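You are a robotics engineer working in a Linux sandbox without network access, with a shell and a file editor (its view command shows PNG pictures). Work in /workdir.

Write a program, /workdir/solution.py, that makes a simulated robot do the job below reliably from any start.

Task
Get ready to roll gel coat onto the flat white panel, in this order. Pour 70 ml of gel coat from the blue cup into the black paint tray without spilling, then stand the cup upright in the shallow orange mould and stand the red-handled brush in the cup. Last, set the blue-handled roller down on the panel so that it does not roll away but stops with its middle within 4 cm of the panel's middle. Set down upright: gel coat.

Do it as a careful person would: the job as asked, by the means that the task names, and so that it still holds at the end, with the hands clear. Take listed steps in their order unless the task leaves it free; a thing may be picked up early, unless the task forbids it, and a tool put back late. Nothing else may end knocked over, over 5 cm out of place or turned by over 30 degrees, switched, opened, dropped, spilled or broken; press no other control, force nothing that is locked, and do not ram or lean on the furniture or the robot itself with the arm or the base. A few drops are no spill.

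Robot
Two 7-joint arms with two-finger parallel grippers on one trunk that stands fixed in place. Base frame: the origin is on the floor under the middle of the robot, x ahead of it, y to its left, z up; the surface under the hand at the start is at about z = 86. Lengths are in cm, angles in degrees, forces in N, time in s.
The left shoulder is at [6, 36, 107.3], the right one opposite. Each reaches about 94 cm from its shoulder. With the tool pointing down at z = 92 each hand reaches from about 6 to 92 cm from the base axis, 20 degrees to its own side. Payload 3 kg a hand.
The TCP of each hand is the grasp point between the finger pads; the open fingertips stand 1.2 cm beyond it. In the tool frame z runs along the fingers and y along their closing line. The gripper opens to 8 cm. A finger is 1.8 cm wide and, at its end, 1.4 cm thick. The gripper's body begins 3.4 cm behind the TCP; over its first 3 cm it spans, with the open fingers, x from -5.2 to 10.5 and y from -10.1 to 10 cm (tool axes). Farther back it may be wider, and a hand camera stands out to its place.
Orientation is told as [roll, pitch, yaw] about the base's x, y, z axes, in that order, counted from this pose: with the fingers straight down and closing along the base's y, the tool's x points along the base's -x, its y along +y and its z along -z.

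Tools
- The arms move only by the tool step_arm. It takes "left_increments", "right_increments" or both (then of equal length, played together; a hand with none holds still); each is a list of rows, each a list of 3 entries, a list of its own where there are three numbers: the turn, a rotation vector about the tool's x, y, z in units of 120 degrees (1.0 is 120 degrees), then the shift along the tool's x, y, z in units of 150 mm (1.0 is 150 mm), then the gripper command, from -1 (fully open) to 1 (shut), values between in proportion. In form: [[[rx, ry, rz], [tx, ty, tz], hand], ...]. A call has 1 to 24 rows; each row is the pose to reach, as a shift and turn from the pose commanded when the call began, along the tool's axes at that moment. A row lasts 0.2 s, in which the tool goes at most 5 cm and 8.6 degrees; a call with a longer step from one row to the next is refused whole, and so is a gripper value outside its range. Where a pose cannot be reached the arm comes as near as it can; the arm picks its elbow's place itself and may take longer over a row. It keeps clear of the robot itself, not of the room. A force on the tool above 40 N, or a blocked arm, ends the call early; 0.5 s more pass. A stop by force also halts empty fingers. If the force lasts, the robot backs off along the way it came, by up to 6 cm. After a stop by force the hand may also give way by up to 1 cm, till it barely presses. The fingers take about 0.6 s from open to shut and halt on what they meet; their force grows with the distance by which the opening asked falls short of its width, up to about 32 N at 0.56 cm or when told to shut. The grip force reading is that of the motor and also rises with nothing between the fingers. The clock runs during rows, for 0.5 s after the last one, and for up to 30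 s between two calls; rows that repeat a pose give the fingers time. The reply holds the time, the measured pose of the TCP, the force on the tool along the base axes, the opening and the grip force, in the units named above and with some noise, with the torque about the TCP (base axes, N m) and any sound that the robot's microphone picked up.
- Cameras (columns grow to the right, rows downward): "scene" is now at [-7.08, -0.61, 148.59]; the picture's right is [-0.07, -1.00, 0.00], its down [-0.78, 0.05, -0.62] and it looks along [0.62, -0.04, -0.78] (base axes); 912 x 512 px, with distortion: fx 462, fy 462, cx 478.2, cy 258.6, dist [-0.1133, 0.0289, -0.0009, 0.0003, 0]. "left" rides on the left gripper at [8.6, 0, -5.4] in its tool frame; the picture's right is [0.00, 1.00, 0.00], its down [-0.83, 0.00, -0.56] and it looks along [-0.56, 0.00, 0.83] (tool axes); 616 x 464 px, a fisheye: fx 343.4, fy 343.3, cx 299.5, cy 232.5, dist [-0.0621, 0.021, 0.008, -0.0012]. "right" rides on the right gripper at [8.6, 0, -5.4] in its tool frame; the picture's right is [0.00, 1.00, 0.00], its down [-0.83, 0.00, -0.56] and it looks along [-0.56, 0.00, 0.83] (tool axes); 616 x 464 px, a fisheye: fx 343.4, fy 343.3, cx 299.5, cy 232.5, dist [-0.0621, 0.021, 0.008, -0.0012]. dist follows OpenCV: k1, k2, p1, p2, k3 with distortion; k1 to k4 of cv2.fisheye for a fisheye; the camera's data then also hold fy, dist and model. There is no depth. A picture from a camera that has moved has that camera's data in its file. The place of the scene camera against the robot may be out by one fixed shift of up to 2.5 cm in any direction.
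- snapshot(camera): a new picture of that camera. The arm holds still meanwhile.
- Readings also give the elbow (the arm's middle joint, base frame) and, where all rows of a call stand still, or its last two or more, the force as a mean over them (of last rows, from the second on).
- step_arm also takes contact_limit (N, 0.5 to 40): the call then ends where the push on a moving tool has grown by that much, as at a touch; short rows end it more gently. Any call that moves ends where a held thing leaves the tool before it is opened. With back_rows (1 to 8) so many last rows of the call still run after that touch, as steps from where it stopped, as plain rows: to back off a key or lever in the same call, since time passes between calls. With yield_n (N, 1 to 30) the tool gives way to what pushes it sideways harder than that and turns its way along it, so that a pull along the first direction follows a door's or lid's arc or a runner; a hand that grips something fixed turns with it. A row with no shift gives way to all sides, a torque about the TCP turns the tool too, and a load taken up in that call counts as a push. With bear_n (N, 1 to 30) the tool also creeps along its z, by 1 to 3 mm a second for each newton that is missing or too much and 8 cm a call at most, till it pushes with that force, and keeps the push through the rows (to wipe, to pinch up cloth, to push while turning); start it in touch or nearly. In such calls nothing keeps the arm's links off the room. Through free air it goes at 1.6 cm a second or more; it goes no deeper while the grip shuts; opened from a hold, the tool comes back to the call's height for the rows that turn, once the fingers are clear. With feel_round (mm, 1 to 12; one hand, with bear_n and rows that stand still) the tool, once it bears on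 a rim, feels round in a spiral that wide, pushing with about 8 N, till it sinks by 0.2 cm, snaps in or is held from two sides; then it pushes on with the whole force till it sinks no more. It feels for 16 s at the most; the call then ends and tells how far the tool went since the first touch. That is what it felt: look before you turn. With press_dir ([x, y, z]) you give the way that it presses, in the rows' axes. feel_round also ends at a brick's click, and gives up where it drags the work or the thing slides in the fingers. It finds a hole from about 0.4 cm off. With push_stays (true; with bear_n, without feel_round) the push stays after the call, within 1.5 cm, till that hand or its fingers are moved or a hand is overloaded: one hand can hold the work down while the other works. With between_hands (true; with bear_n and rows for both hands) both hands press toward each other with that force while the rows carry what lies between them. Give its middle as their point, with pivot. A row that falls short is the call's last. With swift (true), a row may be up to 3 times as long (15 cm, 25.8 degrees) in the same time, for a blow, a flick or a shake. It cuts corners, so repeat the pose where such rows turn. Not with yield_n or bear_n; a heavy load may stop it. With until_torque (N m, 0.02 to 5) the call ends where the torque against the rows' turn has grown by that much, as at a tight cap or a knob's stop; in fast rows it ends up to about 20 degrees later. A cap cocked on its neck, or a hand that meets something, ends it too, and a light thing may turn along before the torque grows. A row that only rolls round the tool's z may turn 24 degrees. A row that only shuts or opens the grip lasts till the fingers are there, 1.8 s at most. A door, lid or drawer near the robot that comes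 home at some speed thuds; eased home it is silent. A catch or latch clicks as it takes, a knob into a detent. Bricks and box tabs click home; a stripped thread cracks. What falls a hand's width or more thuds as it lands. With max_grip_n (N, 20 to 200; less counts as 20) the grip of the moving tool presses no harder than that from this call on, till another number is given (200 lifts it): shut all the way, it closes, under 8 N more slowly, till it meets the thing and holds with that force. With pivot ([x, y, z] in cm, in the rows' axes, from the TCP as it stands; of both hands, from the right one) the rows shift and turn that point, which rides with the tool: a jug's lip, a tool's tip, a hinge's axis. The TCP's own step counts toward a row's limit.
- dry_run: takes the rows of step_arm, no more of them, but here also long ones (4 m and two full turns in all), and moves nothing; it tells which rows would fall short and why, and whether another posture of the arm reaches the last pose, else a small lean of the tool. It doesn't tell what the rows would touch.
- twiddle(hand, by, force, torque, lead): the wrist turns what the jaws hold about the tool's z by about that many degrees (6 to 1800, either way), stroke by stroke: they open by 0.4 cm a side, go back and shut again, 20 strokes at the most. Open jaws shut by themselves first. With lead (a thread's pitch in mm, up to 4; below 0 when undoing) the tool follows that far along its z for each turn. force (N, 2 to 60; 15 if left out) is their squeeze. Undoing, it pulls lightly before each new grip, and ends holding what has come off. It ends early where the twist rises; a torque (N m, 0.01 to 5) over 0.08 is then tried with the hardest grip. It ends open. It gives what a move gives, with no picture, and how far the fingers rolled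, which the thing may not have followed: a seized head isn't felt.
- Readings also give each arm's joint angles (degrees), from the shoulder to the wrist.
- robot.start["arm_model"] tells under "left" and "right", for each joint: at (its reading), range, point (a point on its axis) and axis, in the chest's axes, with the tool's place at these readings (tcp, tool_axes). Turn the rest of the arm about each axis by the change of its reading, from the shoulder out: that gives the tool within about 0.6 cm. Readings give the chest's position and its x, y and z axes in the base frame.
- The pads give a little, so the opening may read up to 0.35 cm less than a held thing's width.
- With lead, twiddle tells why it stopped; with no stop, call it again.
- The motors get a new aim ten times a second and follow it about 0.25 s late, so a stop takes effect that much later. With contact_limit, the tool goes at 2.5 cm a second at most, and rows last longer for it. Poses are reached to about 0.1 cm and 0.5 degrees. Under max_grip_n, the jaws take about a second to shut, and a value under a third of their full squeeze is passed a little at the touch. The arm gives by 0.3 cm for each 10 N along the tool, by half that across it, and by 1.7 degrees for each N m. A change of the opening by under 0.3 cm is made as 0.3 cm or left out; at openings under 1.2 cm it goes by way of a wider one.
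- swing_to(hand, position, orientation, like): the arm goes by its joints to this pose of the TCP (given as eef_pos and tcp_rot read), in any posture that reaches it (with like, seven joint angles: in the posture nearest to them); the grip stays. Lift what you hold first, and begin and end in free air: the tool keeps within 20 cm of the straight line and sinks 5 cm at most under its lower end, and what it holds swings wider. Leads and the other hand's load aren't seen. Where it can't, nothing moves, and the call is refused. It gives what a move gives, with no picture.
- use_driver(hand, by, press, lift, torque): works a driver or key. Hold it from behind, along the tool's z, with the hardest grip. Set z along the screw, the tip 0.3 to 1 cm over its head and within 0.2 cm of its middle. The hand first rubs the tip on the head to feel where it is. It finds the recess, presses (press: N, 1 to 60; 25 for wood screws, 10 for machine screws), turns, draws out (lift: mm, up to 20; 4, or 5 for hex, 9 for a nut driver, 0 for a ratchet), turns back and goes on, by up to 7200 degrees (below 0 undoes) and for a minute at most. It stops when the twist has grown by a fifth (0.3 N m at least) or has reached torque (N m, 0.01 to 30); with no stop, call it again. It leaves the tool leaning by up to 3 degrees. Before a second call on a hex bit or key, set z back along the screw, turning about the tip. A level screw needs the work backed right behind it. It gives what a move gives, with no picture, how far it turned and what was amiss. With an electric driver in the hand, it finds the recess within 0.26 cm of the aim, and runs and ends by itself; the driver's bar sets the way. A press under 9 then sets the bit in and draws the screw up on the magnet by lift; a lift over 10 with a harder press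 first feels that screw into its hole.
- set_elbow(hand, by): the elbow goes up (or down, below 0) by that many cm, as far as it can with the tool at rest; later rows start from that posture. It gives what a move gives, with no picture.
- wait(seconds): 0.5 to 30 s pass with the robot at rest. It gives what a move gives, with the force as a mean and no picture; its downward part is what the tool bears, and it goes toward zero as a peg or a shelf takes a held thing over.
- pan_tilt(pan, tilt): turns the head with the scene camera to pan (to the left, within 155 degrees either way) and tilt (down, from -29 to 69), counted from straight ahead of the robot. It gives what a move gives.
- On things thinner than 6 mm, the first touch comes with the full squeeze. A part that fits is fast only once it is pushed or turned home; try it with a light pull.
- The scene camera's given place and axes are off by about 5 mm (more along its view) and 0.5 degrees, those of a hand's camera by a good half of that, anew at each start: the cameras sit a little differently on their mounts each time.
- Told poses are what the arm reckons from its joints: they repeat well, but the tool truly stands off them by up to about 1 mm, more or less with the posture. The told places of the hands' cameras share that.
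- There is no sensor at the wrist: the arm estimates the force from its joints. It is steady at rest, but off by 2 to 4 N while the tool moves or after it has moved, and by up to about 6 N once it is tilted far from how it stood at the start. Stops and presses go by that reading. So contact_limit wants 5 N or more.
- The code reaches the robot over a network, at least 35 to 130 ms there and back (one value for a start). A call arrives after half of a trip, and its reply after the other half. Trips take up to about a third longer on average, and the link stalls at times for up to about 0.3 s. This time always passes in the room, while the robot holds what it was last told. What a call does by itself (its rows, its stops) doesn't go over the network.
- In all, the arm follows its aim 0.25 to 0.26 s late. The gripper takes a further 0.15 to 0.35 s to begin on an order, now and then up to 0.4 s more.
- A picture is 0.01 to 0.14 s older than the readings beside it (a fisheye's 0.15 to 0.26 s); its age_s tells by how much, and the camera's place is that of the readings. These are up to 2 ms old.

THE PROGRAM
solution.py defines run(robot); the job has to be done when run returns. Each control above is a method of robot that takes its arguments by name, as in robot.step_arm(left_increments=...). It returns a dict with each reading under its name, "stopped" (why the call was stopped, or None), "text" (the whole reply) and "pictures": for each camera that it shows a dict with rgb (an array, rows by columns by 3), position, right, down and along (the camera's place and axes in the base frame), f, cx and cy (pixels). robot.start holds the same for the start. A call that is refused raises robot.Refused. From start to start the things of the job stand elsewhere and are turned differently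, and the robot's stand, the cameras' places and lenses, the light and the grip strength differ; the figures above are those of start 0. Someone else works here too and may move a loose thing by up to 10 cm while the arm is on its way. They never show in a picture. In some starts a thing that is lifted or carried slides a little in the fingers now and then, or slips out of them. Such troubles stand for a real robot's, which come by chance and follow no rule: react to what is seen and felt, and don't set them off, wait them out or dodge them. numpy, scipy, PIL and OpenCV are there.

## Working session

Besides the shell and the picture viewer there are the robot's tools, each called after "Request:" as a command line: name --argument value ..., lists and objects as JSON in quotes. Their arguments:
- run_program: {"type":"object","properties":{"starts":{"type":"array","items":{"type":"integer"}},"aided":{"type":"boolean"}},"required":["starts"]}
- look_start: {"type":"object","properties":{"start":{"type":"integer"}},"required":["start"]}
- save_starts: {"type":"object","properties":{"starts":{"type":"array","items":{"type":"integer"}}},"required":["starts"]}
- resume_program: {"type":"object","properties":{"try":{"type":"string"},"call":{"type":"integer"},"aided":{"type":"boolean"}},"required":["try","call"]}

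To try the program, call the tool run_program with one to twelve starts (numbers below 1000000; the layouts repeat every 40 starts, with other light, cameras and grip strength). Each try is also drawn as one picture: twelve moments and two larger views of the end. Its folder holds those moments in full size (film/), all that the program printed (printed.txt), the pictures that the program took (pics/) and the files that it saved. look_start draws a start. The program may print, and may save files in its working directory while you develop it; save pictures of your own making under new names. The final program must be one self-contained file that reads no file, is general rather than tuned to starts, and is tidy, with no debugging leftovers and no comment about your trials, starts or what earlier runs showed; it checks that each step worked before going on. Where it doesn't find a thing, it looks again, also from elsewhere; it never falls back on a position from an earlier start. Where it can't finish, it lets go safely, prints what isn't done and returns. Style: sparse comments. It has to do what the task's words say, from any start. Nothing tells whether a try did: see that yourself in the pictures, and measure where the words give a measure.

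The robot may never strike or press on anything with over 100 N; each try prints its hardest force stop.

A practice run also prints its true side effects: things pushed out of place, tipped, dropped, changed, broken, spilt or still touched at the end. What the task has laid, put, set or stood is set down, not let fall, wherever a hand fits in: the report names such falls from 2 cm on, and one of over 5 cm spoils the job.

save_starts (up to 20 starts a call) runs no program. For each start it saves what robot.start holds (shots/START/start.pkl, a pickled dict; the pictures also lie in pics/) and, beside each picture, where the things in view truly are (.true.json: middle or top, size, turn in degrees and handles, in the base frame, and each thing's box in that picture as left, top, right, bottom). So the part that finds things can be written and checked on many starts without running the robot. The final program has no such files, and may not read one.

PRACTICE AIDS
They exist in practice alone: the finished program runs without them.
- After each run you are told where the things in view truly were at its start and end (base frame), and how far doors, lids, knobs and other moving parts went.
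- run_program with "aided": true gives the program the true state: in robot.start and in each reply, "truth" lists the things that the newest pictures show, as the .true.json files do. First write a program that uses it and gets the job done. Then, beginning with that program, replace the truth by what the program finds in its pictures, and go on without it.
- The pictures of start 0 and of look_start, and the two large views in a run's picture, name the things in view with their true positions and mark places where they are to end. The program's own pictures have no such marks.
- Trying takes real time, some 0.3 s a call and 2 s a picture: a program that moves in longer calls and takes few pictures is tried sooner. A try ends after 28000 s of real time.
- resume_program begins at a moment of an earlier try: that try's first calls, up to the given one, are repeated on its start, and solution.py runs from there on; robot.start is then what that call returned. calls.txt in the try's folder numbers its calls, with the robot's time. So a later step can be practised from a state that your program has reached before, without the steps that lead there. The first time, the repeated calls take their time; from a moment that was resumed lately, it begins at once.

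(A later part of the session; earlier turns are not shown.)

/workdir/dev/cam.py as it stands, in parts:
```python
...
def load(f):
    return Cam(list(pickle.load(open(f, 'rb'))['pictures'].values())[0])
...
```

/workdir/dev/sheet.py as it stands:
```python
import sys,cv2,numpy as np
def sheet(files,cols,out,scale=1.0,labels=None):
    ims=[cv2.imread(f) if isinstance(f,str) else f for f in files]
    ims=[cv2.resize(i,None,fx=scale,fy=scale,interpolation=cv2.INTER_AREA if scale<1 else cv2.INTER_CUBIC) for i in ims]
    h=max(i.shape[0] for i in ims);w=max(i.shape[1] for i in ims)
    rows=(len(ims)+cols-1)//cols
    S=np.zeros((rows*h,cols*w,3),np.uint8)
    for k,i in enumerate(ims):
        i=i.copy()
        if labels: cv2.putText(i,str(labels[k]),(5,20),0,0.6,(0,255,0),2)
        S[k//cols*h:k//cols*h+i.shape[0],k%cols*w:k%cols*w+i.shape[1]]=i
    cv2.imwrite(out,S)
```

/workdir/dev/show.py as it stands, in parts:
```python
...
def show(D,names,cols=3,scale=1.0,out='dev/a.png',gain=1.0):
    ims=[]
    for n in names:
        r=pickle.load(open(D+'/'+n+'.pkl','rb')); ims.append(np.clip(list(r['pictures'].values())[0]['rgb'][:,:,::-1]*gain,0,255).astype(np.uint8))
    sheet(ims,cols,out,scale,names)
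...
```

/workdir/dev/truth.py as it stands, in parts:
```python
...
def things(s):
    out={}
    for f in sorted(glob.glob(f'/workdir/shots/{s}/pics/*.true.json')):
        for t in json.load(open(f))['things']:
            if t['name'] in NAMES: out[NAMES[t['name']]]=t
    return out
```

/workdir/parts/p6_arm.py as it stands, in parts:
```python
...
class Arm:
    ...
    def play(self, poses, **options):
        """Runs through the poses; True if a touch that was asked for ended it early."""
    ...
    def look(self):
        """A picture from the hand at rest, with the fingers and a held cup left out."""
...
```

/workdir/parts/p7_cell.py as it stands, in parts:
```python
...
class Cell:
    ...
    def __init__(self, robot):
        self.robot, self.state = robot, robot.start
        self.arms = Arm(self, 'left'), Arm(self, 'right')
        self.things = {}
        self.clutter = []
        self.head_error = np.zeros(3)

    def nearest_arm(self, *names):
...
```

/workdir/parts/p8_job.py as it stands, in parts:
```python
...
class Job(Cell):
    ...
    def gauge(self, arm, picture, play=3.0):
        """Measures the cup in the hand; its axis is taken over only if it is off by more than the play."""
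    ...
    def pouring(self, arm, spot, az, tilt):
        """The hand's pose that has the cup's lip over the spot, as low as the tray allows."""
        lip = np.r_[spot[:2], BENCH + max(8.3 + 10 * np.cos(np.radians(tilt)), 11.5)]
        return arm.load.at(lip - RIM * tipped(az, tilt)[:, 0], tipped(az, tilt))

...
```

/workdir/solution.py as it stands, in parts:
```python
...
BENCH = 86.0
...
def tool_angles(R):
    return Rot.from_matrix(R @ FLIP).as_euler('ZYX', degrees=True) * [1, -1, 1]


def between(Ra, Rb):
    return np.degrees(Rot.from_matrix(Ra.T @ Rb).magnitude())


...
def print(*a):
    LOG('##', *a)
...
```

```bash
cd /workdir; cat parts/p8_job.py
```

```text
AMOUNT = 70.0


class Load:
    """A thing in a hand: a point and the axes of it in the tool frame, and the way back to where it was taken."""

    def __init__(self, arm, name, point, axes, back):
        self.arm, self.name, self.back = arm, name, back
        self.set(point, axes)

    def set(self, point, axes):
        self.point, self.axes = (point - self.arm.p) @ self.arm.R, self.arm.R.T @ axes

    def now(self):
        return self.arm.p + self.arm.R @ self.point, self.arm.R @ self.axes

    def at(self, point, axes):
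        """The hand's pose that puts the thing so."""
        R = axes @ self.axes.T
        return point - R @ self.point, R


def tipped(az, tilt):
    return Rot.from_euler('ZY', [az, tilt], degrees=True).as_matrix()


def cup_path(cup, az):
    """From behind the cup to a grip just under its rim, and up."""
    p, R = cup[:3] + 8.6 * UP - 0.17 * heading(az), tool(az, 35)
    return [(p + shift, R) for shift in (4 * UP - 5 * heading(az), -5 * heading(az), 0 * UP, 10 * UP)]


def handle_path(thing, along, side, lean, roll):
    """From above a lying handle to a grip on it, and up."""
    R = tool(thing[3] + side, lean, roll)
    p = thing[:3] + along * heading(thing[3]) + (0.15 - (finger_points(4.8) @ R.T)[:, 2].min()) * UP
    return [(p + height * UP, R) for height in (14, 3, 0, 7)]


def standing_brush(tip, az):
    return tip + 11.1 * UP, tipped(az, 90)


class Job(Cell):
    def __init__(self, robot):
        super().__init__(robot)
        self.filled = None
        self.done = set()

    def pick(self, name, arm, make_path, options, costs):
        """Takes a thing by the best option, looking again on the way in; False if the thing had been moved meanwhile."""
        cup = name == 'cup'
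        arm.set_jaws(8 if cup else 4.8)
        option = options[arm.go([make_path(self.things[name], *option) for option in options], costs)]
        for stage in (1, 2):
            if not self.follow(name, arm.look()):
                self.back_off(arm)
                return False
            path = make_path(self.things[name], *option)
            if stage == 1:
                arm.move(*path[1], step=2)
        arm.move(path[2][0] + (path[1][0] - path[2][0]) * 0.9, path[2][1], step=1)
        if arm.move(*path[2], step=0.5, contact_limit=8) and np.linalg.norm(arm.p - path[2][0]) > 0.5:
            raise Trouble(f'the fingers met something at the {name}')
        if cup and not self.follow(name, arm.look(), 0.3):
            raise Trouble('the cup is not between the fingers')
        arm.set_jaws(0, max_grip_n=30 if cup else 200)
        if not (6.3 < arm.width < 7.7 if cup else 1.7 < arm.width < 3.2):
            raise Trouble(f'the grip on the {name} is wrong')
        pose = self.things[name]
        point, axes = (pose[:3] + 10 * UP, tipped(option[0], 0)) if cup else (pose[:3] + UP, tipped(pose[3], 0))
        arm.load = Load(arm, name, point, axes, [path[3], (arm.p, arm.R), path[1]])
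        arm.move(*path[3], step=1)
        if arm.width < 1.5:
            raise Trouble(f'the {name} slipped out')
        return True

    def back_off(self, arm):
        arm.move(arm.p + max(0.0, BENCH + 20 - arm.p[2]) * UP, step=1.5)

    def release(self, arm, away):
        name, arm.load = arm.load.name, None
        arm.set_jaws(4.8 if name == 'roller' else 8)
        arm.move(away, step=1)

    def take_cup(self, arm):
        for _ in range(4):
            cup = self.things['cup']
            azs, turns = arm.around(cup[:3], 10)
            costs = arm.rate([cup_path(cup, az) for az in azs], self.boxes('cup')) + 0.01 * abs(turns - 180 + 90 * arm.chain.sense)
            if self.pick('cup', arm, cup_path, azs[:, None], costs):
                return self.gauge(arm, arm.look(), 0)
        raise Trouble('the cup keeps moving')

    def gauge(self, arm, picture, play=3.0):
        """Measures the cup in the hand; its axis is taken over only if it is off by more than the play."""
        rim, axes = arm.load.now()
        gauge = Gauge(picture, rim, axes[:, 2])
        gauge.slid = False
        if gauge.sure:
            swing = Rot.align_vectors([gauge.axis], [axes[:, 2]])[0]
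            gauge.slid = np.degrees(swing.magnitude()) > play
            arm.load.set(gauge.rim, swing.as_matrix() @ axes if gauge.slid else axes)
        return gauge

    def past_cup(self, arm, picture):
        """The picture without the cup in the hand."""
        rim, axes = arm.load.now()
        picture.clear = picture.clear.copy()
        picture.hide(rim + np.r_[placed(CUP_RIM, np.zeros(4), 0), placed(0.8 * CUP_RIM, np.zeros(4), -10)] @ axes.T, 8)
        return picture

    def pouring(self, arm, spot, az, tilt):
        """The hand's pose that has the cup's lip over the spot, as low as the tray allows."""
        lip = np.r_[spot[:2], BENCH + max(8.3 + 10 * np.cos(np.radians(tilt)), 11.5)]
        return arm.load.at(lip - RIM * tipped(az, tilt)[:, 0], tipped(az, tilt))

    def over_tray(self, arm):
        """Brings the cup over the tray's well; gives the spot to pour on and the bearing to pour in."""
        for _ in range(4):
            tray = self.things['tray']
            well = tray[:3] - 9.7 * heading(tray[3])
            azs, turns = arm.around(well, 15)
            options = grid((-6, -3, 0, 3, 6), range(len(azs)))
            index = options[:, 1].astype(int)
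            spots = well + options[:, :1] * heading(tray[3] + 90)
            paths = [[self.pouring(arm, spot, az, tilt) for tilt in (0, 30, 60, 86)] for spot, az in zip(spots, azs[index])]
            overhang = gap((spots - 9 * heading(azs[index])) * [1, 1, 0], [(*tray[[0, 1, 3]], 14, 11, 99)]).clip(0)
            costs = (arm.rate(paths, self.boxes('cup')) + 0.005 * abs(turns[index] - 180 + 90 * arm.chain.sense)
                     + 0.15 * abs(options[:, 0]) + 0.3 * overhang)
            k = arm.go(paths, costs, BENCH + 18.8, 2.0, 5.0)
            if self.follow('tray', self.past_cup(arm, arm.look()), 0.45):
                return spots[k], azs[index[k]]
        raise Trouble('the tray keeps moving')

    def read_level(self, arm, spot, az):
        """What is in the cup, from two pictures that agree, and whether the cup has slid."""
        amounts, slid = [], False
        for shift, tilt in ((0, 0), (-1.5, 0), (-3, 8), (-5, 0), (0, 15), (-7, 10)):
            arm.move(*self.pouring(arm, spot + shift * heading(az), az, tilt), step=1, spin=3)
            self.state = self.robot.wait(seconds=1.5)
            gauge = self.gauge(arm, arm.look())
            slid |= gauge.slid
            if gauge.sure:
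                if any(abs(gauge.amount - amount) < 1.5 for amount in amounts):
                    return np.median(amounts + [gauge.amount]), slid
                amounts.append(gauge.amount)
        if not amounts:
            raise Trouble('the level in the cup cannot be read')
        return np.median(amounts), slid

    def pour(self):
        arm = self.nearest_arm('cup', 'mould')
        for name in ('mould', 'tray', 'cup'):
            self.locate(name, arm)
        self.take_cup(arm)
        spot, az = self.over_tray(arm)
        amount, _ = self.read_level(arm, spot, az)
        self.filled = self.filled or amount
        keep, drain, short = self.filled - AMOUNT, 0.06, 10.0
        for _ in range(7):
            if amount < keep + 1.5:
                self.done.add(self.pour)
                return
            # The tilt past the brim, h, falls as 1 / h^2 grows by drain in each hold; each pour tells the drain anew.
            brim, aim = brim_tilt(amount), brim_tilt(keep + short)
            tilts = aim + np.arange(0.05, 12, 0.05)
            top = tilts[abs((tilts - aim) ** -2.0 - (tilts - brim) ** -2.0 - drain).argmin()]
            arm.play([self.pouring(arm, spot, az, tilt) for tilt in np.linspace(0, min(45, brim - 9), 13)[1:]])
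            self.state = self.robot.wait(seconds=1.5)
            if self.gauge(arm, arm.look(), 3.5).slid:
                top -= 1.5
            rise = np.r_[np.linspace(min(45, brim - 9), brim - 2, 7), np.linspace(brim - 2, top, 11)[1:]]
            arm.play([self.pouring(arm, spot, az, tilt) for tilt in rise])
            self.state = self.robot.wait(seconds=8)
            arm.play([self.pouring(arm, spot, az, tilt) for tilt in np.linspace(top, 0, 20)[1:]])
            before, (amount, slid) = amount, self.read_level(arm, spot, az)
            if amount > before - 1:
                drain *= 0.6
            elif not slid:
                drain = np.clip(max(top - brim_tilt(amount), 1) ** -2.0 - (top - brim) ** -2.0, 0.012, 0.3)
            short = (amount - keep) * (0.4 if slid else 0.2) if amount - keep > 15 or slid else 0.0
        raise Trouble(f'only {self.filled - amount:.0f} ml came out')

    def stand_cup(self):
        arm = self.nearest_arm('cup', 'mould')
        if arm.load is None:
            if 'cup in mould' in self.things:
                self.things['cup'] = self.things.pop('cup in mould')
            for name in ('mould', 'cup'):
                self.locate(name, arm)
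            self.take_cup(arm)

        def path_in(az):
            p, R = arm.load.at(self.things['mould'][:3] + 10.6 * UP, tipped(az, 0))
            back = -heading(az)
            return [(p + shift, R) for shift in (14 * UP + 9 * back, 4 * UP, 0 * UP, 5 * back, 5 * back + 7 * UP)]

        for _ in range(4):
            azs, turns = arm.around(self.things['mould'][:3], 10)
            paths = [path_in(az) for az in azs]
            costs = arm.rate(paths, self.boxes('cup')) + 0.01 * abs(turns - 180 + 90 * arm.chain.sense)
            az = azs[arm.go(paths, costs, BENCH + 18.8, 2.0, 5.0)]
            picture = arm.look()
            self.gauge(arm, picture)
            if self.follow('mould', self.past_cup(arm, picture), 0.4):
                arm.move(*path_in(az)[1], step=1.5)
                if self.follow('mould', self.past_cup(arm, arm.look()), 0.3):
                    break
        else:
            raise Trouble('the mould keeps moving')
        path = path_in(az)
        arm.lower(*path[2])
        if arm.p[2] > path[2][0][2] + 1.5:
            raise Trouble('the cup met something over the mould')
        self.things['cup'] = np.r_[arm.load.now()[0][:2], BENCH, 0]
        self.release(arm, arm.p - 5 * heading(az))
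        arm.move(*path[4], step=2)
        self.things['cup in mould'] = self.things.pop('cup') + [0, 0, 0.6, 0]
        self.follow('cup in mould', arm.look(), 0.65)
        self.check_cup()
        self.done.add(self.stand_cup)

    def check_cup(self):
        if not within(self.things['cup in mould'], self.things['mould'], 7.4, 4.4):
            self.done.discard(self.stand_cup)
            raise Trouble('the cup is not on the floor of the mould')

    def brush_plans(self, arm):
        """Grips on the brush as it lies, each with the cost of taking it and of standing it in the cup."""
        brush, cup = self.things['brush'], self.things['cup in mould']
        options = grid((-3.8,), (0,), (12, 20, 25, 30, 38), (0,))
        costs = arm.rate([handle_path(brush, *option) for option in options], self.boxes('brush'), 4.8) + 0.1 * abs(options[:, 2] - 25)
        for k in np.flatnonzero(costs < np.inf):
            p, R = handle_path(brush, *options[k])[2]
            grip = Load(SimpleNamespace(p=p, R=R), 'brush', brush[:3] + UP, tipped(brush[3], 0), None)
            costs[k] += self.insertions(arm, grip, cup)[2].min()
        return options, costs

    def insertions(self, arm, grip, cup):
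        azs, turns = arm.around(cup[:3], 15)
        paths = [[grip.at(*standing_brush(cup[:3] + height * UP, az)) for height in (13, 0.3)] for az in azs]
        for path, az in zip(paths, azs):
            path.append((path[1][0] + 7 * heading(az) + 2 * UP, path[1][1]))
        return azs, paths, arm.rate(paths, self.boxes('brush', 'cup in mould'), 8) + 0.008 * abs(turns - 180)

    def cup_from_head(self):
        """Where the head sees the cup in the mould, or None."""
        support, pose = search(self.head_picture(), 'cup in mould', self.things['cup in mould'][:3], 16, 3)[0]
        return pose if support > 0.6 else None

    def stand_brush(self):
        arm = self.nearest_arm('cup in mould')
        self.locate('cup in mould', arm)
        self.check_cup()
        self.locate('brush', self.nearest_arm('brush', 'cup in mould'))
        self.use(None)
        seen = self.cup_from_head()
        for _ in range(5):
            plans = {other: self.brush_plans(other) for other in self.arms}
            arm = self.use(min(self.arms, key=lambda other: plans[other][1].min() + 2 * (other is not arm)))
            if arm.mount is None:
                arm.calibrate(self.things['brush'])
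            if self.pick('brush', arm, handle_path, *plans[arm]):
                break
        else:
            raise Trouble('the brush keeps moving')
        cup = self.things['cup in mould']
        azs, paths, costs = self.insertions(arm, arm.load, cup)
        arm.move(arm.p + 7 * UP, step=2)
        az = azs[arm.go(paths, costs, paths[0][0][0][2], 3.0, 6.0)]
        for height in (13, 10.8):
            arm.load.set(*(held_brush(arm.look(), *arm.load.now()) or arm.load.now()))
            now = self.cup_from_head()
            if seen is not None and now is not None and np.linalg.norm((now - seen)[:2]) > 2.5:
                raise Trouble('the cup has been moved')
            arm.move(*arm.load.at(*standing_brush(cup[:3] + (height - 2.2) * UP, az)), step=0.5, spin=2, contact_limit=6)
        p, R = arm.load.at(*standing_brush(cup[:3] + 0.25 * UP, az))
        arm.lower(p, R, 1.2)
        if arm.p[2] > p[2] + 2.5:
            raise Trouble('the brush does not go into the cup')
        self.release(arm, arm.p + 7 * heading(az) + 2 * UP)
        del self.things['brush']
        picture = arm.look()
        arm.move(arm.p + 16 * UP)
        arm.park()
        if not any(brush_in_cup(view, cup) for view in (picture, self.head_picture())):
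            raise Trouble('the brush does not stand in the cup')
        self.clutter_high = (*cup[:2], 0, 6, 6, BENCH + 23)
        self.done.add(self.stand_brush)

    def layings(self, arm, grips):
        """For each grip the ways to lay the roller slantwise on the panel with its drum well on it, and their costs."""
        panel = self.things['panel']
        lays = [np.r_[panel[:3] - 9 * heading(yaw) + 1.2 * UP, yaw] for yaw in panel[3] + 90 + np.array([35, -35, 145, -145])]
        paths = [[(p + 11 * UP, R), (p, R)] for grip in grips for p, R in (handle_path(lay, *grip)[2] for lay in lays)]
        return paths, arm.rate(paths, self.boxes('roller', 'panel'), 4.8)

    def lay_roller(self):
        arm = self.nearest_arm('roller', 'panel')
        pictures = self.locate('roller', arm)
        if len(pictures) > 1:
            self.note_cartons(pictures, self.things['roller'])
        self.locate('panel', arm)
        grips = grid((3.6, 1), (0, 180), (-15, 0, 15, 30), (0, -10, 10))
        for _ in range(4):
            costs = arm.rate([handle_path(self.things['roller'], *grip) for grip in grips], self.boxes('roller', 'panel'), 4.8)
            costs += abs(grips - [3.6, 0, 15, 0]) @ [0.5, 0.003, 0.03, 0.15] + self.layings(arm, grips)[1].reshape(len(grips), -1).min(1)
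            if self.pick('roller', arm, handle_path, grips, costs):
                break
        else:
            raise Trouble('the roller keeps moving')
        point, axes = arm.load.point, arm.load.axes
        arm.move(arm.p + 9 * UP, step=1.5)
        for _ in range(4):
            panel = self.things['panel']
            yaws = panel[3] + 90 + np.array([35, -35, 145, -145])
            rests = [arm.load.at(panel[:3] - 9 * heading(yaw) + 2.2 * UP, tipped(yaw, 0)) for yaw in yaws]
            paths = [[(p + 11 * UP, R), (p, R)] for p, R in rests]
            k = arm.go(paths, arm.rate(paths, self.boxes('roller', 'panel'), 4.8), BENCH + 21, 3.0, 5.0)
            if self.follow('panel', arm.look(), 0):
                break
        arm.lower(*rests[k], 0.5)
        self.things['roller'] = np.r_[arm.load.now()[0][:2], BENCH + 1.2, yaws[k]]
        self.release(arm, arm.p + 9 * UP)
        self.state = self.robot.wait(seconds=3)
        picture = self.locate('roller', arm)[-1]
        self.follow('panel', picture, 0)
        roller, panel = self.things['roller'], self.things['panel']
        if np.linalg.norm((roller[:3] + 7 * heading(roller[3]) - panel[:3])[:2]) > 3.2:
            raise Trouble('the roller lies too far from the middle of the panel')
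        self.done.add(self.lay_roller)

    def put_back(self, arm):
        """Sets down what a hand still holds where it was taken, or else where it is, and takes the hand away."""
        load = arm.load
        if load and arm.width > 1.5:
            above, rest, away = load.back
            try:
                if load.name == 'cup':
                    rim, axes = load.now()
                    arm.move(*load.at(np.r_[rim[:2], max(rim[2], BENCH + 20)], tipped(bearing(np.cross(axes[:, 1], UP)), 0)), 1.5, 4)
                else:
                    arm.move(arm.p + max(0.0, BENCH + 29 - arm.p[2]) * UP, step=2)
                arm.go([[above]], [0], BENCH + 20, 2.0, 5.0)
            except Trouble:
                rest, away = (np.r_[arm.p[:2], rest[0][2]], arm.R), (arm.p, arm.R)
            arm.lower(*rest)
            self.release(arm, away[0])
        arm.load = None
        if arm.p[2] < BENCH + 19 or arm.opening == 0:
            arm.set_jaws(8 if arm.width > 4 or arm.opening == 8 else 4.8)
            self.back_off(arm)

    def work(self):
        steps = {self.pour: 'pour the gel coat', self.stand_cup: 'stand the cup in the mould',
                 self.stand_brush: 'stand the brush in the cup', self.lay_roller: 'lay the roller on the panel'}
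        troubles = (Trouble, self.robot.Refused)
        failures, reason = 0, None
        while len(self.done) < len(steps) and failures < 8:
            try:
                if not self.things:
                    self.use(None)
                    self.survey([Picture(self.robot.start['pictures']['scene']), self.head_picture()])
                next(step for step in steps if step not in self.done)()
            except troubles as why:
                failures, reason = failures + (4 if isinstance(why, Lost) else 1), why
                for arm in self.arms:
                    with suppress(*troubles):
                        self.put_back(arm)
                    with suppress(*troubles):
                        arm.park()
        for arm in self.arms:
            with suppress(*troubles):
                arm.park()
        left = [words for step, words in steps.items() if step not in self.done]
        print(f'Not done: {"; ".join(left)} ({reason}).' if left else 'All done.')


def run(robot):
    Job(robot).work()
```

```bash
cd /workdir; cat dev/data.py; cat dev/base.py | head -120; cat dev/show2.py; ls runs runs/* | head -80; ls shots
```

```text
import glob,pickle,json,re,os
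exec(''.join(open(f'/workdir/parts/{n}.py').read() for n in ('p0_geo','p1_chain','p3_cam','p4_find','p5_cup','p6_arm','p7_cell','p8_job')))
np.set_printoptions(suppress=True,linewidth=200,precision=2)
def LOG(*a): pass
NAMES={'gel coat cup':'cup','paint tray':'tray','hatch mould':'mould','laminating brush':'brush','resin roller':'roller','fibreglass panel':'panel'}
def tr(lst):
    T={NAMES[t['name']]:t for t in lst if t['name'] in NAMES}
    for t in lst:
        if t['name']=='mould' and 'mould' not in T: T['mould']=dict(centre=t['top'],yaw=t['yaw'],foot_top_z=[86,88.6],tilt=0)
    if 'cup' in T and T['cup']['foot_top_z'][0]>86.3: T['cup in mould']=T['cup']
    return T
def loadp(f):
    r=pickle.load(open(f,'rb')); k,d=list(r['pictures'].items())[0]
    p=Picture(d); p.truth=tr(r.get('truth',[])); p.state=r.get('state'); p.side=k; p.file=f; return p
def get(D,tag,k=-1):
    fs=sorted(f for f in glob.glob(f'{D}/*{tag}.pkl') if re.fullmatch(r'(\d+_)?'+tag+'.pkl',os.path.basename(f)))
    return loadp(fs[k]) if fs else None
def shot(s,cam='scene'):
    r=pickle.load(open(f'/workdir/shots/{s}/start.pkl','rb')); p=Picture(r['pictures'][cam])
    p.truth=tr(json.load(open(f'/workdir/shots/{s}/pics/000_{cam}.true.json'))['things']); p.side=cam; p.file=f'shot{s}'; p.state=r; return p
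def tcp(p):
    s=p.state; return np.array(s[p.side+'_eef_pos']),Rot.from_euler('xyz',s[p.side+'_tcp_rot'],degrees=True).as_matrix()@np.diag([-1.,1,-1])
RUNS=sorted(glob.glob('/workdir/runs/01[01]_start*'))
def mask(p):
    if p.side!='scene' and p.state:
        P,R=tcp(p); w=p.state[p.side+'_gripper_width']/2
        for s in (-1,1): p.hide(P+(grid((-1,1),(w,w+1.5),(1.2,-0.8)).tolist()+grid((-1.3,1.3),(w+0.5,w+3.6),(-3.4,)).tolist())*np.array([1,s,1])@R.T,10)
    return p
_get=get
def get(D,tag,k=-1):
    p=_get(D,tag,k); return p and mask(p)
import pickle
import cv2
import numpy as np
from scipy.spatial.transform import Rotation as Rot

R0 = np.diag([-1.0, 1.0, -1.0])
VERBOSE = True
UP = np.array([0, 0, 1.0])

def heading(a):
    a = np.radians(a)
    return np.array([np.cos(a), np.sin(a), 0.0])

def turn(axis, deg):
    return Rot.from_rotvec(np.radians(deg) * np.asarray(axis, float) / np.linalg.norm(axis)).as_matrix()

def tool(az, lean):
    """camera side toward az; fingers lean toward az by lean degrees"""
    return turn(UP, az) @ turn([0, 1, 0], -lean) @ np.diag([1.0, -1.0, -1.0])

class Arm:
    def __init__(s, robot, side, st):
        s.robot, s.side, s.st = robot, side, st
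        s.grip = -1.0
    @property
    def p(s): return np.array(s.st['r'][s.side + '_eef_pos'], float)
    @property
    def R(s): return Rot.from_euler('xyz', s.st['r'][s.side + '_tcp_rot'], degrees=True).as_matrix() @ R0
    def row(s, p, R, g=None):
        return [list(Rot.from_matrix(s.R.T @ R).as_rotvec(degrees=True) / 120), list(s.R.T @ (p - s.p) / 15), s.grip if g is None else g]
    def play(s, poses, **kw):
        for i in range(0, len(poses), 24):
            rows = [s.row(p, R) for p, R in poses[i:i + 24]]
            r = s.robot.step_arm(**{s.side + '_increments': rows}, **kw)
            s.st['r'] = r
            if VERBOSE: print(r['clock'], len(rows), np.round(poses[min(i + 23, len(poses) - 1)][0], 1), r[s.side + '_eef_pos'], r[s.side + '_tcp_rot'], r[s.side + '_joint angles'], r[s.side + '_elbow'], r[s.side + '_contact_force'], r['stopped'])
            if r['stopped']:
                break
        return r
    def move(s, p, R=None, v=4.0, w=7.5, **kw):
        p = np.array(p, float); R = s.R if R is None else R
        rv = Rot.from_matrix(s.R.T @ R).as_rotvec()
        n = int(max(1, np.ceil(np.linalg.norm(p - s.p) / v), np.ceil(np.degrees(np.linalg.norm(rv)) / w)))
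        return s.play([(s.p + (p - s.p) * k / n, s.R @ Rot.from_rotvec(rv * k / n).as_matrix()) for k in range(1, n + 1)], **kw)
    def fingers(s, g, n=5, **kw):
        s.grip = g
        return s.play([(s.p, s.R)] * n, **kw)
    def snap(s, name, cam=None):
        r = s.robot.snapshot(camera=cam or s.side)
        r['state'] = {k: v for k, v in s.st['r'].items() if k != 'pictures'}
        pickle.dump(r, open(name + '.pkl', 'wb'))
        return r
import sys,pickle,cv2,glob; sys.path.insert(0,'dev')
from sheet import *
def pic(D,tag):
    f=sorted(glob.glob(f'{D}/[0-9][0-9]_{tag}.pkl')+glob.glob(f'{D}/[0-9][0-9][0-9]_{tag}.pkl'))[-1]
    return list(pickle.load(open(f,'rb'))['pictures'].values())[0]['rgb'][:,:,::-1]
if __name__=='__main__':
    cols,scale=int(sys.argv[1]),float(sys.argv[2]); Ds=sys.argv[3].split(','); tags=sys.argv[4:]
    sheet([pic('runs/'+D,t) for D in Ds for t in tags],cols,'dev/a.png',scale,[D[4:]+' '+t for D in Ds for t in tags])
runs:
002_start0
003_start0
004_start0
005_start0
006_start0
007_start0
008_start0
009_start0
009_start3
009_start9
010_start2
011_start0
011_start1
011_start14
011_start18
011_start4
011_start6

runs/002_start0:
calls.txt
film
film.png
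pics
printed.txt
roller.pkl
solution.py

runs/003_start0:
brush.pkl
calls.txt
cup1.pkl
cup2.pkl
cup3.pkl
film
film.png
panel.pkl
pics
printed.txt
roller.pkl
scene.pkl
solution.py
tray.pkl

runs/004_start0:
at.pkl
back.pkl
c0.pkl
c1.pkl
c2.pkl
calls.txt
end.pkl
film
film.png
grip.pkl
lift.pkl
over.pkl
pics
pre0.pkl
pre1.pkl
printed.txt
r0.pkl
r30a.pkl
r45a.pkl
r50a.pkl
r55a.pkl
r60a.pkl
r63a.pkl
r66a.pkl
rback.pkl
s_lift.pkl
s_pour.pkl
solution.py
t30a.pkl
t30b.pkl
t45a.pkl
t45b.pkl
t50a.pkl
t50b.pkl
t55a.pkl
0
1
10
11
12
13
14
15
16
17
18
19
2
3
4
5
6
7
8
9
```

View /workdir/start0/pics/000_scene.png

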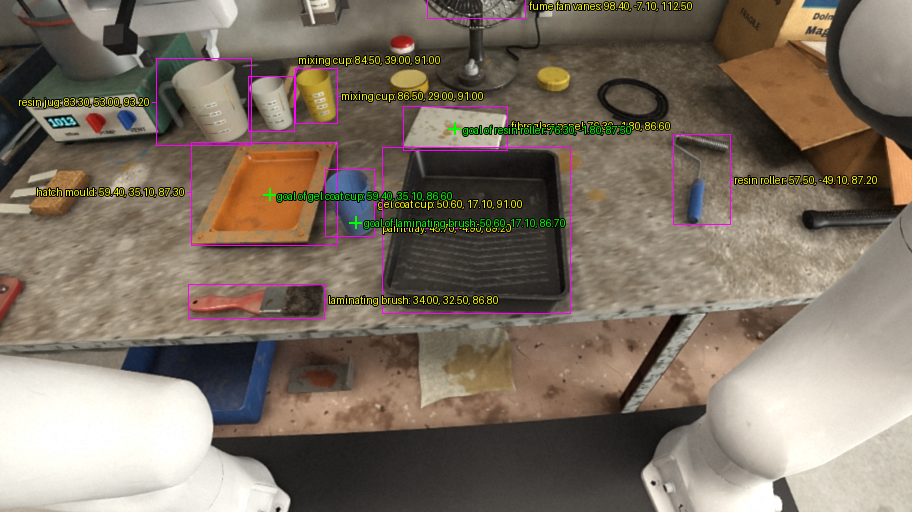

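```bash
cd /workdir; cp -r parts parts_v1; cat > dev/tail.py <<'EOF'


# ---------------- dev only ----------------
import pickle as _pk, traceback as _tb, inspect as _insp, time as _time
np.set_printoptions(suppress=True, linewidth=220, precision=2)
_LOGF = None
_NAMES = {'gel coat cup': 'cup', 'paint tray': 'tray', 'hatch mould': 'mould', 'laminating brush': 'brush', 'resin roller': 'roller', 'fibreglass panel': 'panel'}
_TRUTH = {}
_CLOCK = [0, 0]


def LOG(*a):
    global _LOGF
    if _LOGF is None:
        _LOGF = open('log.txt', 'w')
    print(f'[{_CLOCK[0]:6.1f} #{_CLOCK[1]}]', *a, file=_LOGF, flush=True)


def _where():
    names = [f.function for f in _insp.stack(0)[2:]]
    return [n for n in names if n not in ('_wrapped', 'call', '<module>', 'run', '_run0', 'work', '<listcomp>', '<genexpr>', '<lambda>')]


def _tpose(name):
    t = _TRUTH.get('cup' if name == 'cup in mould' else name)
    return t and {k: t.get(k) for k in ('centre', 'yaw', 'tilt')}


class _Proxy:
    def __init__(s, robot):
        s._r, s.start, s.Refused, s._n, s._state = robot, robot.start, robot.Refused, 0, robot.start
        s._truth(robot.start)

    def _truth(s, r):
        for t in r.get('truth', []) or []:
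            if t['name'] in _NAMES:
                _TRUTH[_NAMES[t['name']]] = t

    def __getattr__(s, name):
        def call(**kw):
            w = _where()
            try:
                r = getattr(s._r, name)(**kw)
            except s.Refused as e:
                LOG('REFUSED', name, w[:4], e)
                raise
            _CLOCK[1] += 1
            s._truth(r)
            if name == 'snapshot':
                s._n += 1
                tag = '-'.join([x for x in w if x not in ('look', 'head_picture')][:2][::-1])
                d = dict(r)
                d['state'] = {k: v for k, v in s._state.items() if k not in ('pictures', 'truth')}
                _pk.dump(d, open(f'{s._n:02d}_{tag}.pkl', 'wb'))
                LOG('snap', s._n, kw['camera'], tag)
            elif name == 'dry_run':
                bad = [k for k in r if 'fall short' in k]
                if bad:
                    LOG('dry_run short', w[:4], r['text'][:400].replace('\n', ' | '))
            else:
                s._state = r
                _CLOCK[0] = float(r['clock'])
                side = 'left' if 'left_increments' in kw or kw.get('hand') == 'left' else 'right' if 'right_increments' in kw or kw.get('hand') == 'right' else None
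                if side:
                    n = len(kw.get(side + '_increments', []))
                    LOG('  ', name, side[0], n, '<'.join(w[:4]), np.array(r[side + '_eef_pos']), np.array(r[side + '_joint angles']).round().astype(int), 'F', np.array(r[side + '_contact_force']), 'w', r[side + '_gripper_width'], r['stopped'] or '', *[f'{k}={v}' for k, v in r.items() if 'sound' in k or 'heard' in k])
            return r
        return call


def _trace(owner, name, show):
    fn = getattr(owner, name) if not isinstance(owner, dict) else owner[name]

    def _wrapped(*a, **k):
        t0 = _time.process_time()
        try:
            out = fn(*a, **k)
        except Exception as e:
            LOG('!!', name, type(e).__name__, e)
            raise
        try:
            LOG(name, *show(out, *a, **k), f'({_time.process_time() - t0:.1f}s)')
        except Exception as e:
            LOG(name, 'log failed', repr(e))
        return out
    _wrapped.__name__ = name
    if isinstance(owner, dict):
        owner[name] = _wrapped
    else:
        setattr(owner, name, _wrapped)


_G = globals()
_trace(_G, 'camera_mount', lambda o, *a: [o])
_trace(_G, 'search', lambda o, p, name, *a: [name, [(round(float(s), 2), *np.round(q[[0, 1, 3]], 1).tolist()) for s, q in o[:3]]])
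_trace(_G, 'held_brush', lambda o, p, m, ax: [None] if o is None else [o[0] - m, 'pitch', between(o[1], ax), 'mid', o[0], 'dir', o[1][:, 0], _tpose('brush')])
_trace(_G, 'brush_in_cup', lambda o, *a: [o])
_trace(Cell, 'spot', lambda o, s, p, name, *a: [name, o, _tpose(name)])
_trace(Cell, 'follow', lambda o, s, name, *a, **k: [name, o, s.things[name], _tpose(name)])
_trace(Cell, 'survey', lambda o, s, *a: [s.things])
_trace(Cell, 'note_cartons', lambda o, s, *a: [len(s.clutter), [c[:2] for c in s.clutter[:2]]])
_trace(Job, 'gauge', lambda o, s, arm, *a: ['ml %.1f' % o.amount, 'sure', o.sure, o.counts, 'axis', o.axis, 'tilt %.1f' % np.degrees(np.arccos(o.axis[2])), 'guess %.1f' % np.degrees(np.arccos(o.guess[2])), 'slid', o.slid, 'rim', o.rim, _tpose('cup')])
_trace(Job, 'read_level', lambda o, *a: [o])
_trace(Arm, 'go', lambda o, s, paths, costs, *a, **k: [s.side, 'k', o, 'cost %.2f' % costs[o], 'best %.2f' % np.min(costs), 'n', int(np.isfinite(costs).sum()), '/', len(costs), 'tool', tool_angles(s.R)])
for _n in ('pour', 'stand_cup', 'stand_brush', 'lay_roller', 'put_back', 'pick'):
    _trace(Job, _n, lambda o, *a: ['=====', o])
if hasattr(Job, 'tip'):
    _trace(Job, 'tip', lambda o, s, arm, spot, az, *a: ['TIP', a, o])
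_run0 = run


def run(robot):
    try:
        _run0(_Proxy(robot))
    except Exception:
        LOG(_tb.format_exc())
        raise
EOF
cat > dev/build.sh <<'EOF'
#!/bin/bash
cd /workdir
cat parts/{p0_geo,p1_chain,p3_cam,p4_find,p5_cup,p6_arm,p7_cell,p8_job}.py > solution.py
if [ "$1" != clean ]; then cat dev/tail.py >> solution.py; fi
python -m py_compile solution.py && wc -l solution.py
EOF
chmod +x dev/build.sh; cp solution.py dev/aided_solution.py; dev/build.sh; cat runs/011_start0/printed.txt | tail -30; python -c "
import json;d=json.load(open('shots/0/pics/000_scene.true.json'));print([ (t) for t in d['things'] if 'cup' in t['name'] or 'roller' in t['name']])"
```

```text
1327 solution.py
[{'name': 'gel coat cup', 'centre': [50.6, 17.1, 91.0], 'size': [7.4, 7.2, 10.0], 'yaw': 160.0, 'tilt': 0, 'foot_top_z': [86.0, 96.0], 'box': [325, 169, 374, 236]}, {'name': 'resin roller', 'centre': [57.5, -49.1, 87.2], 'size': [25.5, 11.6, 2.4], 'yaw': -26.0, 'tilt': 0, 'foot_top_z': [86.0, 88.5], 'box': [673, 134, 730, 224]}, {'name': 'mixing cup', 'centre': [84.5, 39.0, 91.0], 'size': [7.4, 7.2, 10.0], 'yaw': -90.0, 'tilt': 0, 'foot_top_z': [86.0, 96.0], 'box': [248, 76, 294, 131]}, {'name': 'mixing cup', 'centre': [86.5, 29.0, 91.0], 'size': [7.4, 7.2, 10.0], 'yaw': -90.0, 'tilt': 0, 'foot_top_z': [86.0, 96.0], 'box': [295, 68, 337, 123]}]
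```

```bash
cd /workdir; python - <<'EOF'
import re
f='parts/p8_job.py'; s=open(f).read()
old=s[s.index("            arm.play([self.pouring(arm, spot, az, tilt) for tilt in np.linspace(0, min(45"):s.index("            before, (amount, slid) = amount")]
s=s.replace(old,"            top = self.tip(arm, spot, az, brim, top)\n")
s=s.replace("    def pour(self):\n",'''    def tip(self, arm, spot, az, brim, top):
        """Tilts the cup past its brim to the top tilt for a while and back; less far if it slides on the way."""
        check = min(45, brim - 9)
        arm.play([self.pouring(arm, spot, az, tilt) for tilt in np.linspace(0, check, 13)[1:]])
        self.state = self.robot.wait(seconds=1.5)
        top -= 1.5 * self.gauge(arm, arm.look(), 3.5).slid
        rise = np.r_[np.linspace(check, brim - 2, 7), np.linspace(brim - 2, top, 11)[1:]]
        arm.play([self.pouring(arm, spot, az, tilt) for tilt in rise])
        self.state = self.robot.wait(seconds=8)
        arm.play([self.pouring(arm, spot, az, tilt) for tilt in np.linspace(top, 0, 20)[1:]])
        return top

    def pour(self):
''')
s=s.replace("        self.clutter_high = (*cup[:2], 0, 6, 6, BENCH + 23)\n","")
s=s.replace("        point, axes = arm.load.point, arm.load.axes\n","")
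open(f,'w').write(s)
f='parts/p7_cell.py'; s=open(f).read()
s=s.replace("        self.head_error = np.zeros(3)\n","")
open(f,'w').write(s)
EOF
dev/build.sh
```

```text
1329 solution.py
```

Request:
run_program --starts '[0]' --aided true

```text
start 0: the program ran to its end; ended at 551 s after 347 calls; force stops 0; side effects: cup is still touched; cup does not stay where it was left; picture: runs/012_start0/film.png
truly, at the start (base frame, cm): gel coat cup middle [50.6, 17.1, 91.0], turned 160.0 degrees; paint tray middle [45.7, -4.9, 89.2], turned 173.0 degrees; mould top [59.4, 35.1, 86.6], turned 177.0 degrees; laminating brush middle [34.0, 32.5, 86.8], turned -91.0 degrees; resin roller middle [57.5, -49.1, 87.2], turned -26.0 degrees; fibreglass panel middle [76.3, -1.8, 86.6], turned 165.0 degrees; hatch mould middle [59.4, 35.1, 87.3], turned 177.0 degrees; fume fan vanes middle [98.4, -7.1, 112.5], turned to 0.0 degrees (shut 0.0, open 180.0); mixing cup middle [84.5, 39.0, 91.0], turned -90.0 degrees; resin jug middle [83.3, 53.0, 93.2], turned 100.0 degrees; mixing cup middle [86.5, 29.0, 91.0], turned -90.0 degrees
truly, at the end (base frame, cm): gel coat cup middle [62.4, -23.5, 121.1], turned 46.0 degrees; paint tray middle [45.7, -4.9, 89.2], turned 173.0 degrees; mould top [59.4, 35.1, 86.6], turned 177.0 degrees; laminating brush middle [34.0, 32.5, 86.8], turned -91.0 degrees; resin roller middle [57.5, -49.1, 87.2], turned -26.0 degrees; fibreglass panel middle [76.3, -1.8, 86.6], turned 165.0 degrees; front carton flap middle [47.0, -95.3, 97.9], turned to 214.2 degrees (shut 0.0, open 190.0); fume fan vanes middle [98.4, -7.1, 112.5], turned to 0.0 degrees (shut 0.0, open 180.0)
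truly, parts that move: fume fan vanes turns from 0 (shut) to 180 (open) degrees: 0 at the start, 0 to 0 on the way, 0 at the end; vice jaw slides from 0 (shut) to 80 (open) mm: 0 at the start, 0 to 0 on the way, 0 at the end; front carton flap turns from 0 (shut) to 190 (open) degrees: 214.2 at the start, 214.2 to 214.2 on the way, 214.2 at the end; resin scale tare button slides from 0 (shut) to 2 (open) mm: -0 at the start, -0 to -0 on the way, -0 at the end; fume fan speed dial turns from 0 (shut) to 120 (open) degrees: 0 at the start, 0 to 0 on the way, 0 at the end; vent cock turns from 0 (shut) to 90 (open) degrees: 0 at the start, 0 to 0 on the way, 0 at the end; vice screw bar turns from 0 (shut) to 200 (open) degrees: 0 at the start, 0 to 0 on the way, 0 at the end; catalyst pump slides from 0 (shut) to 13 (open) mm: -0 at the start, -0 to -0 on the way, -0 at the end
Not done: pour the gel coat; stand the cup in the mould; stand the brush in the cup; lay the roller on the panel (the cup was not found).
```

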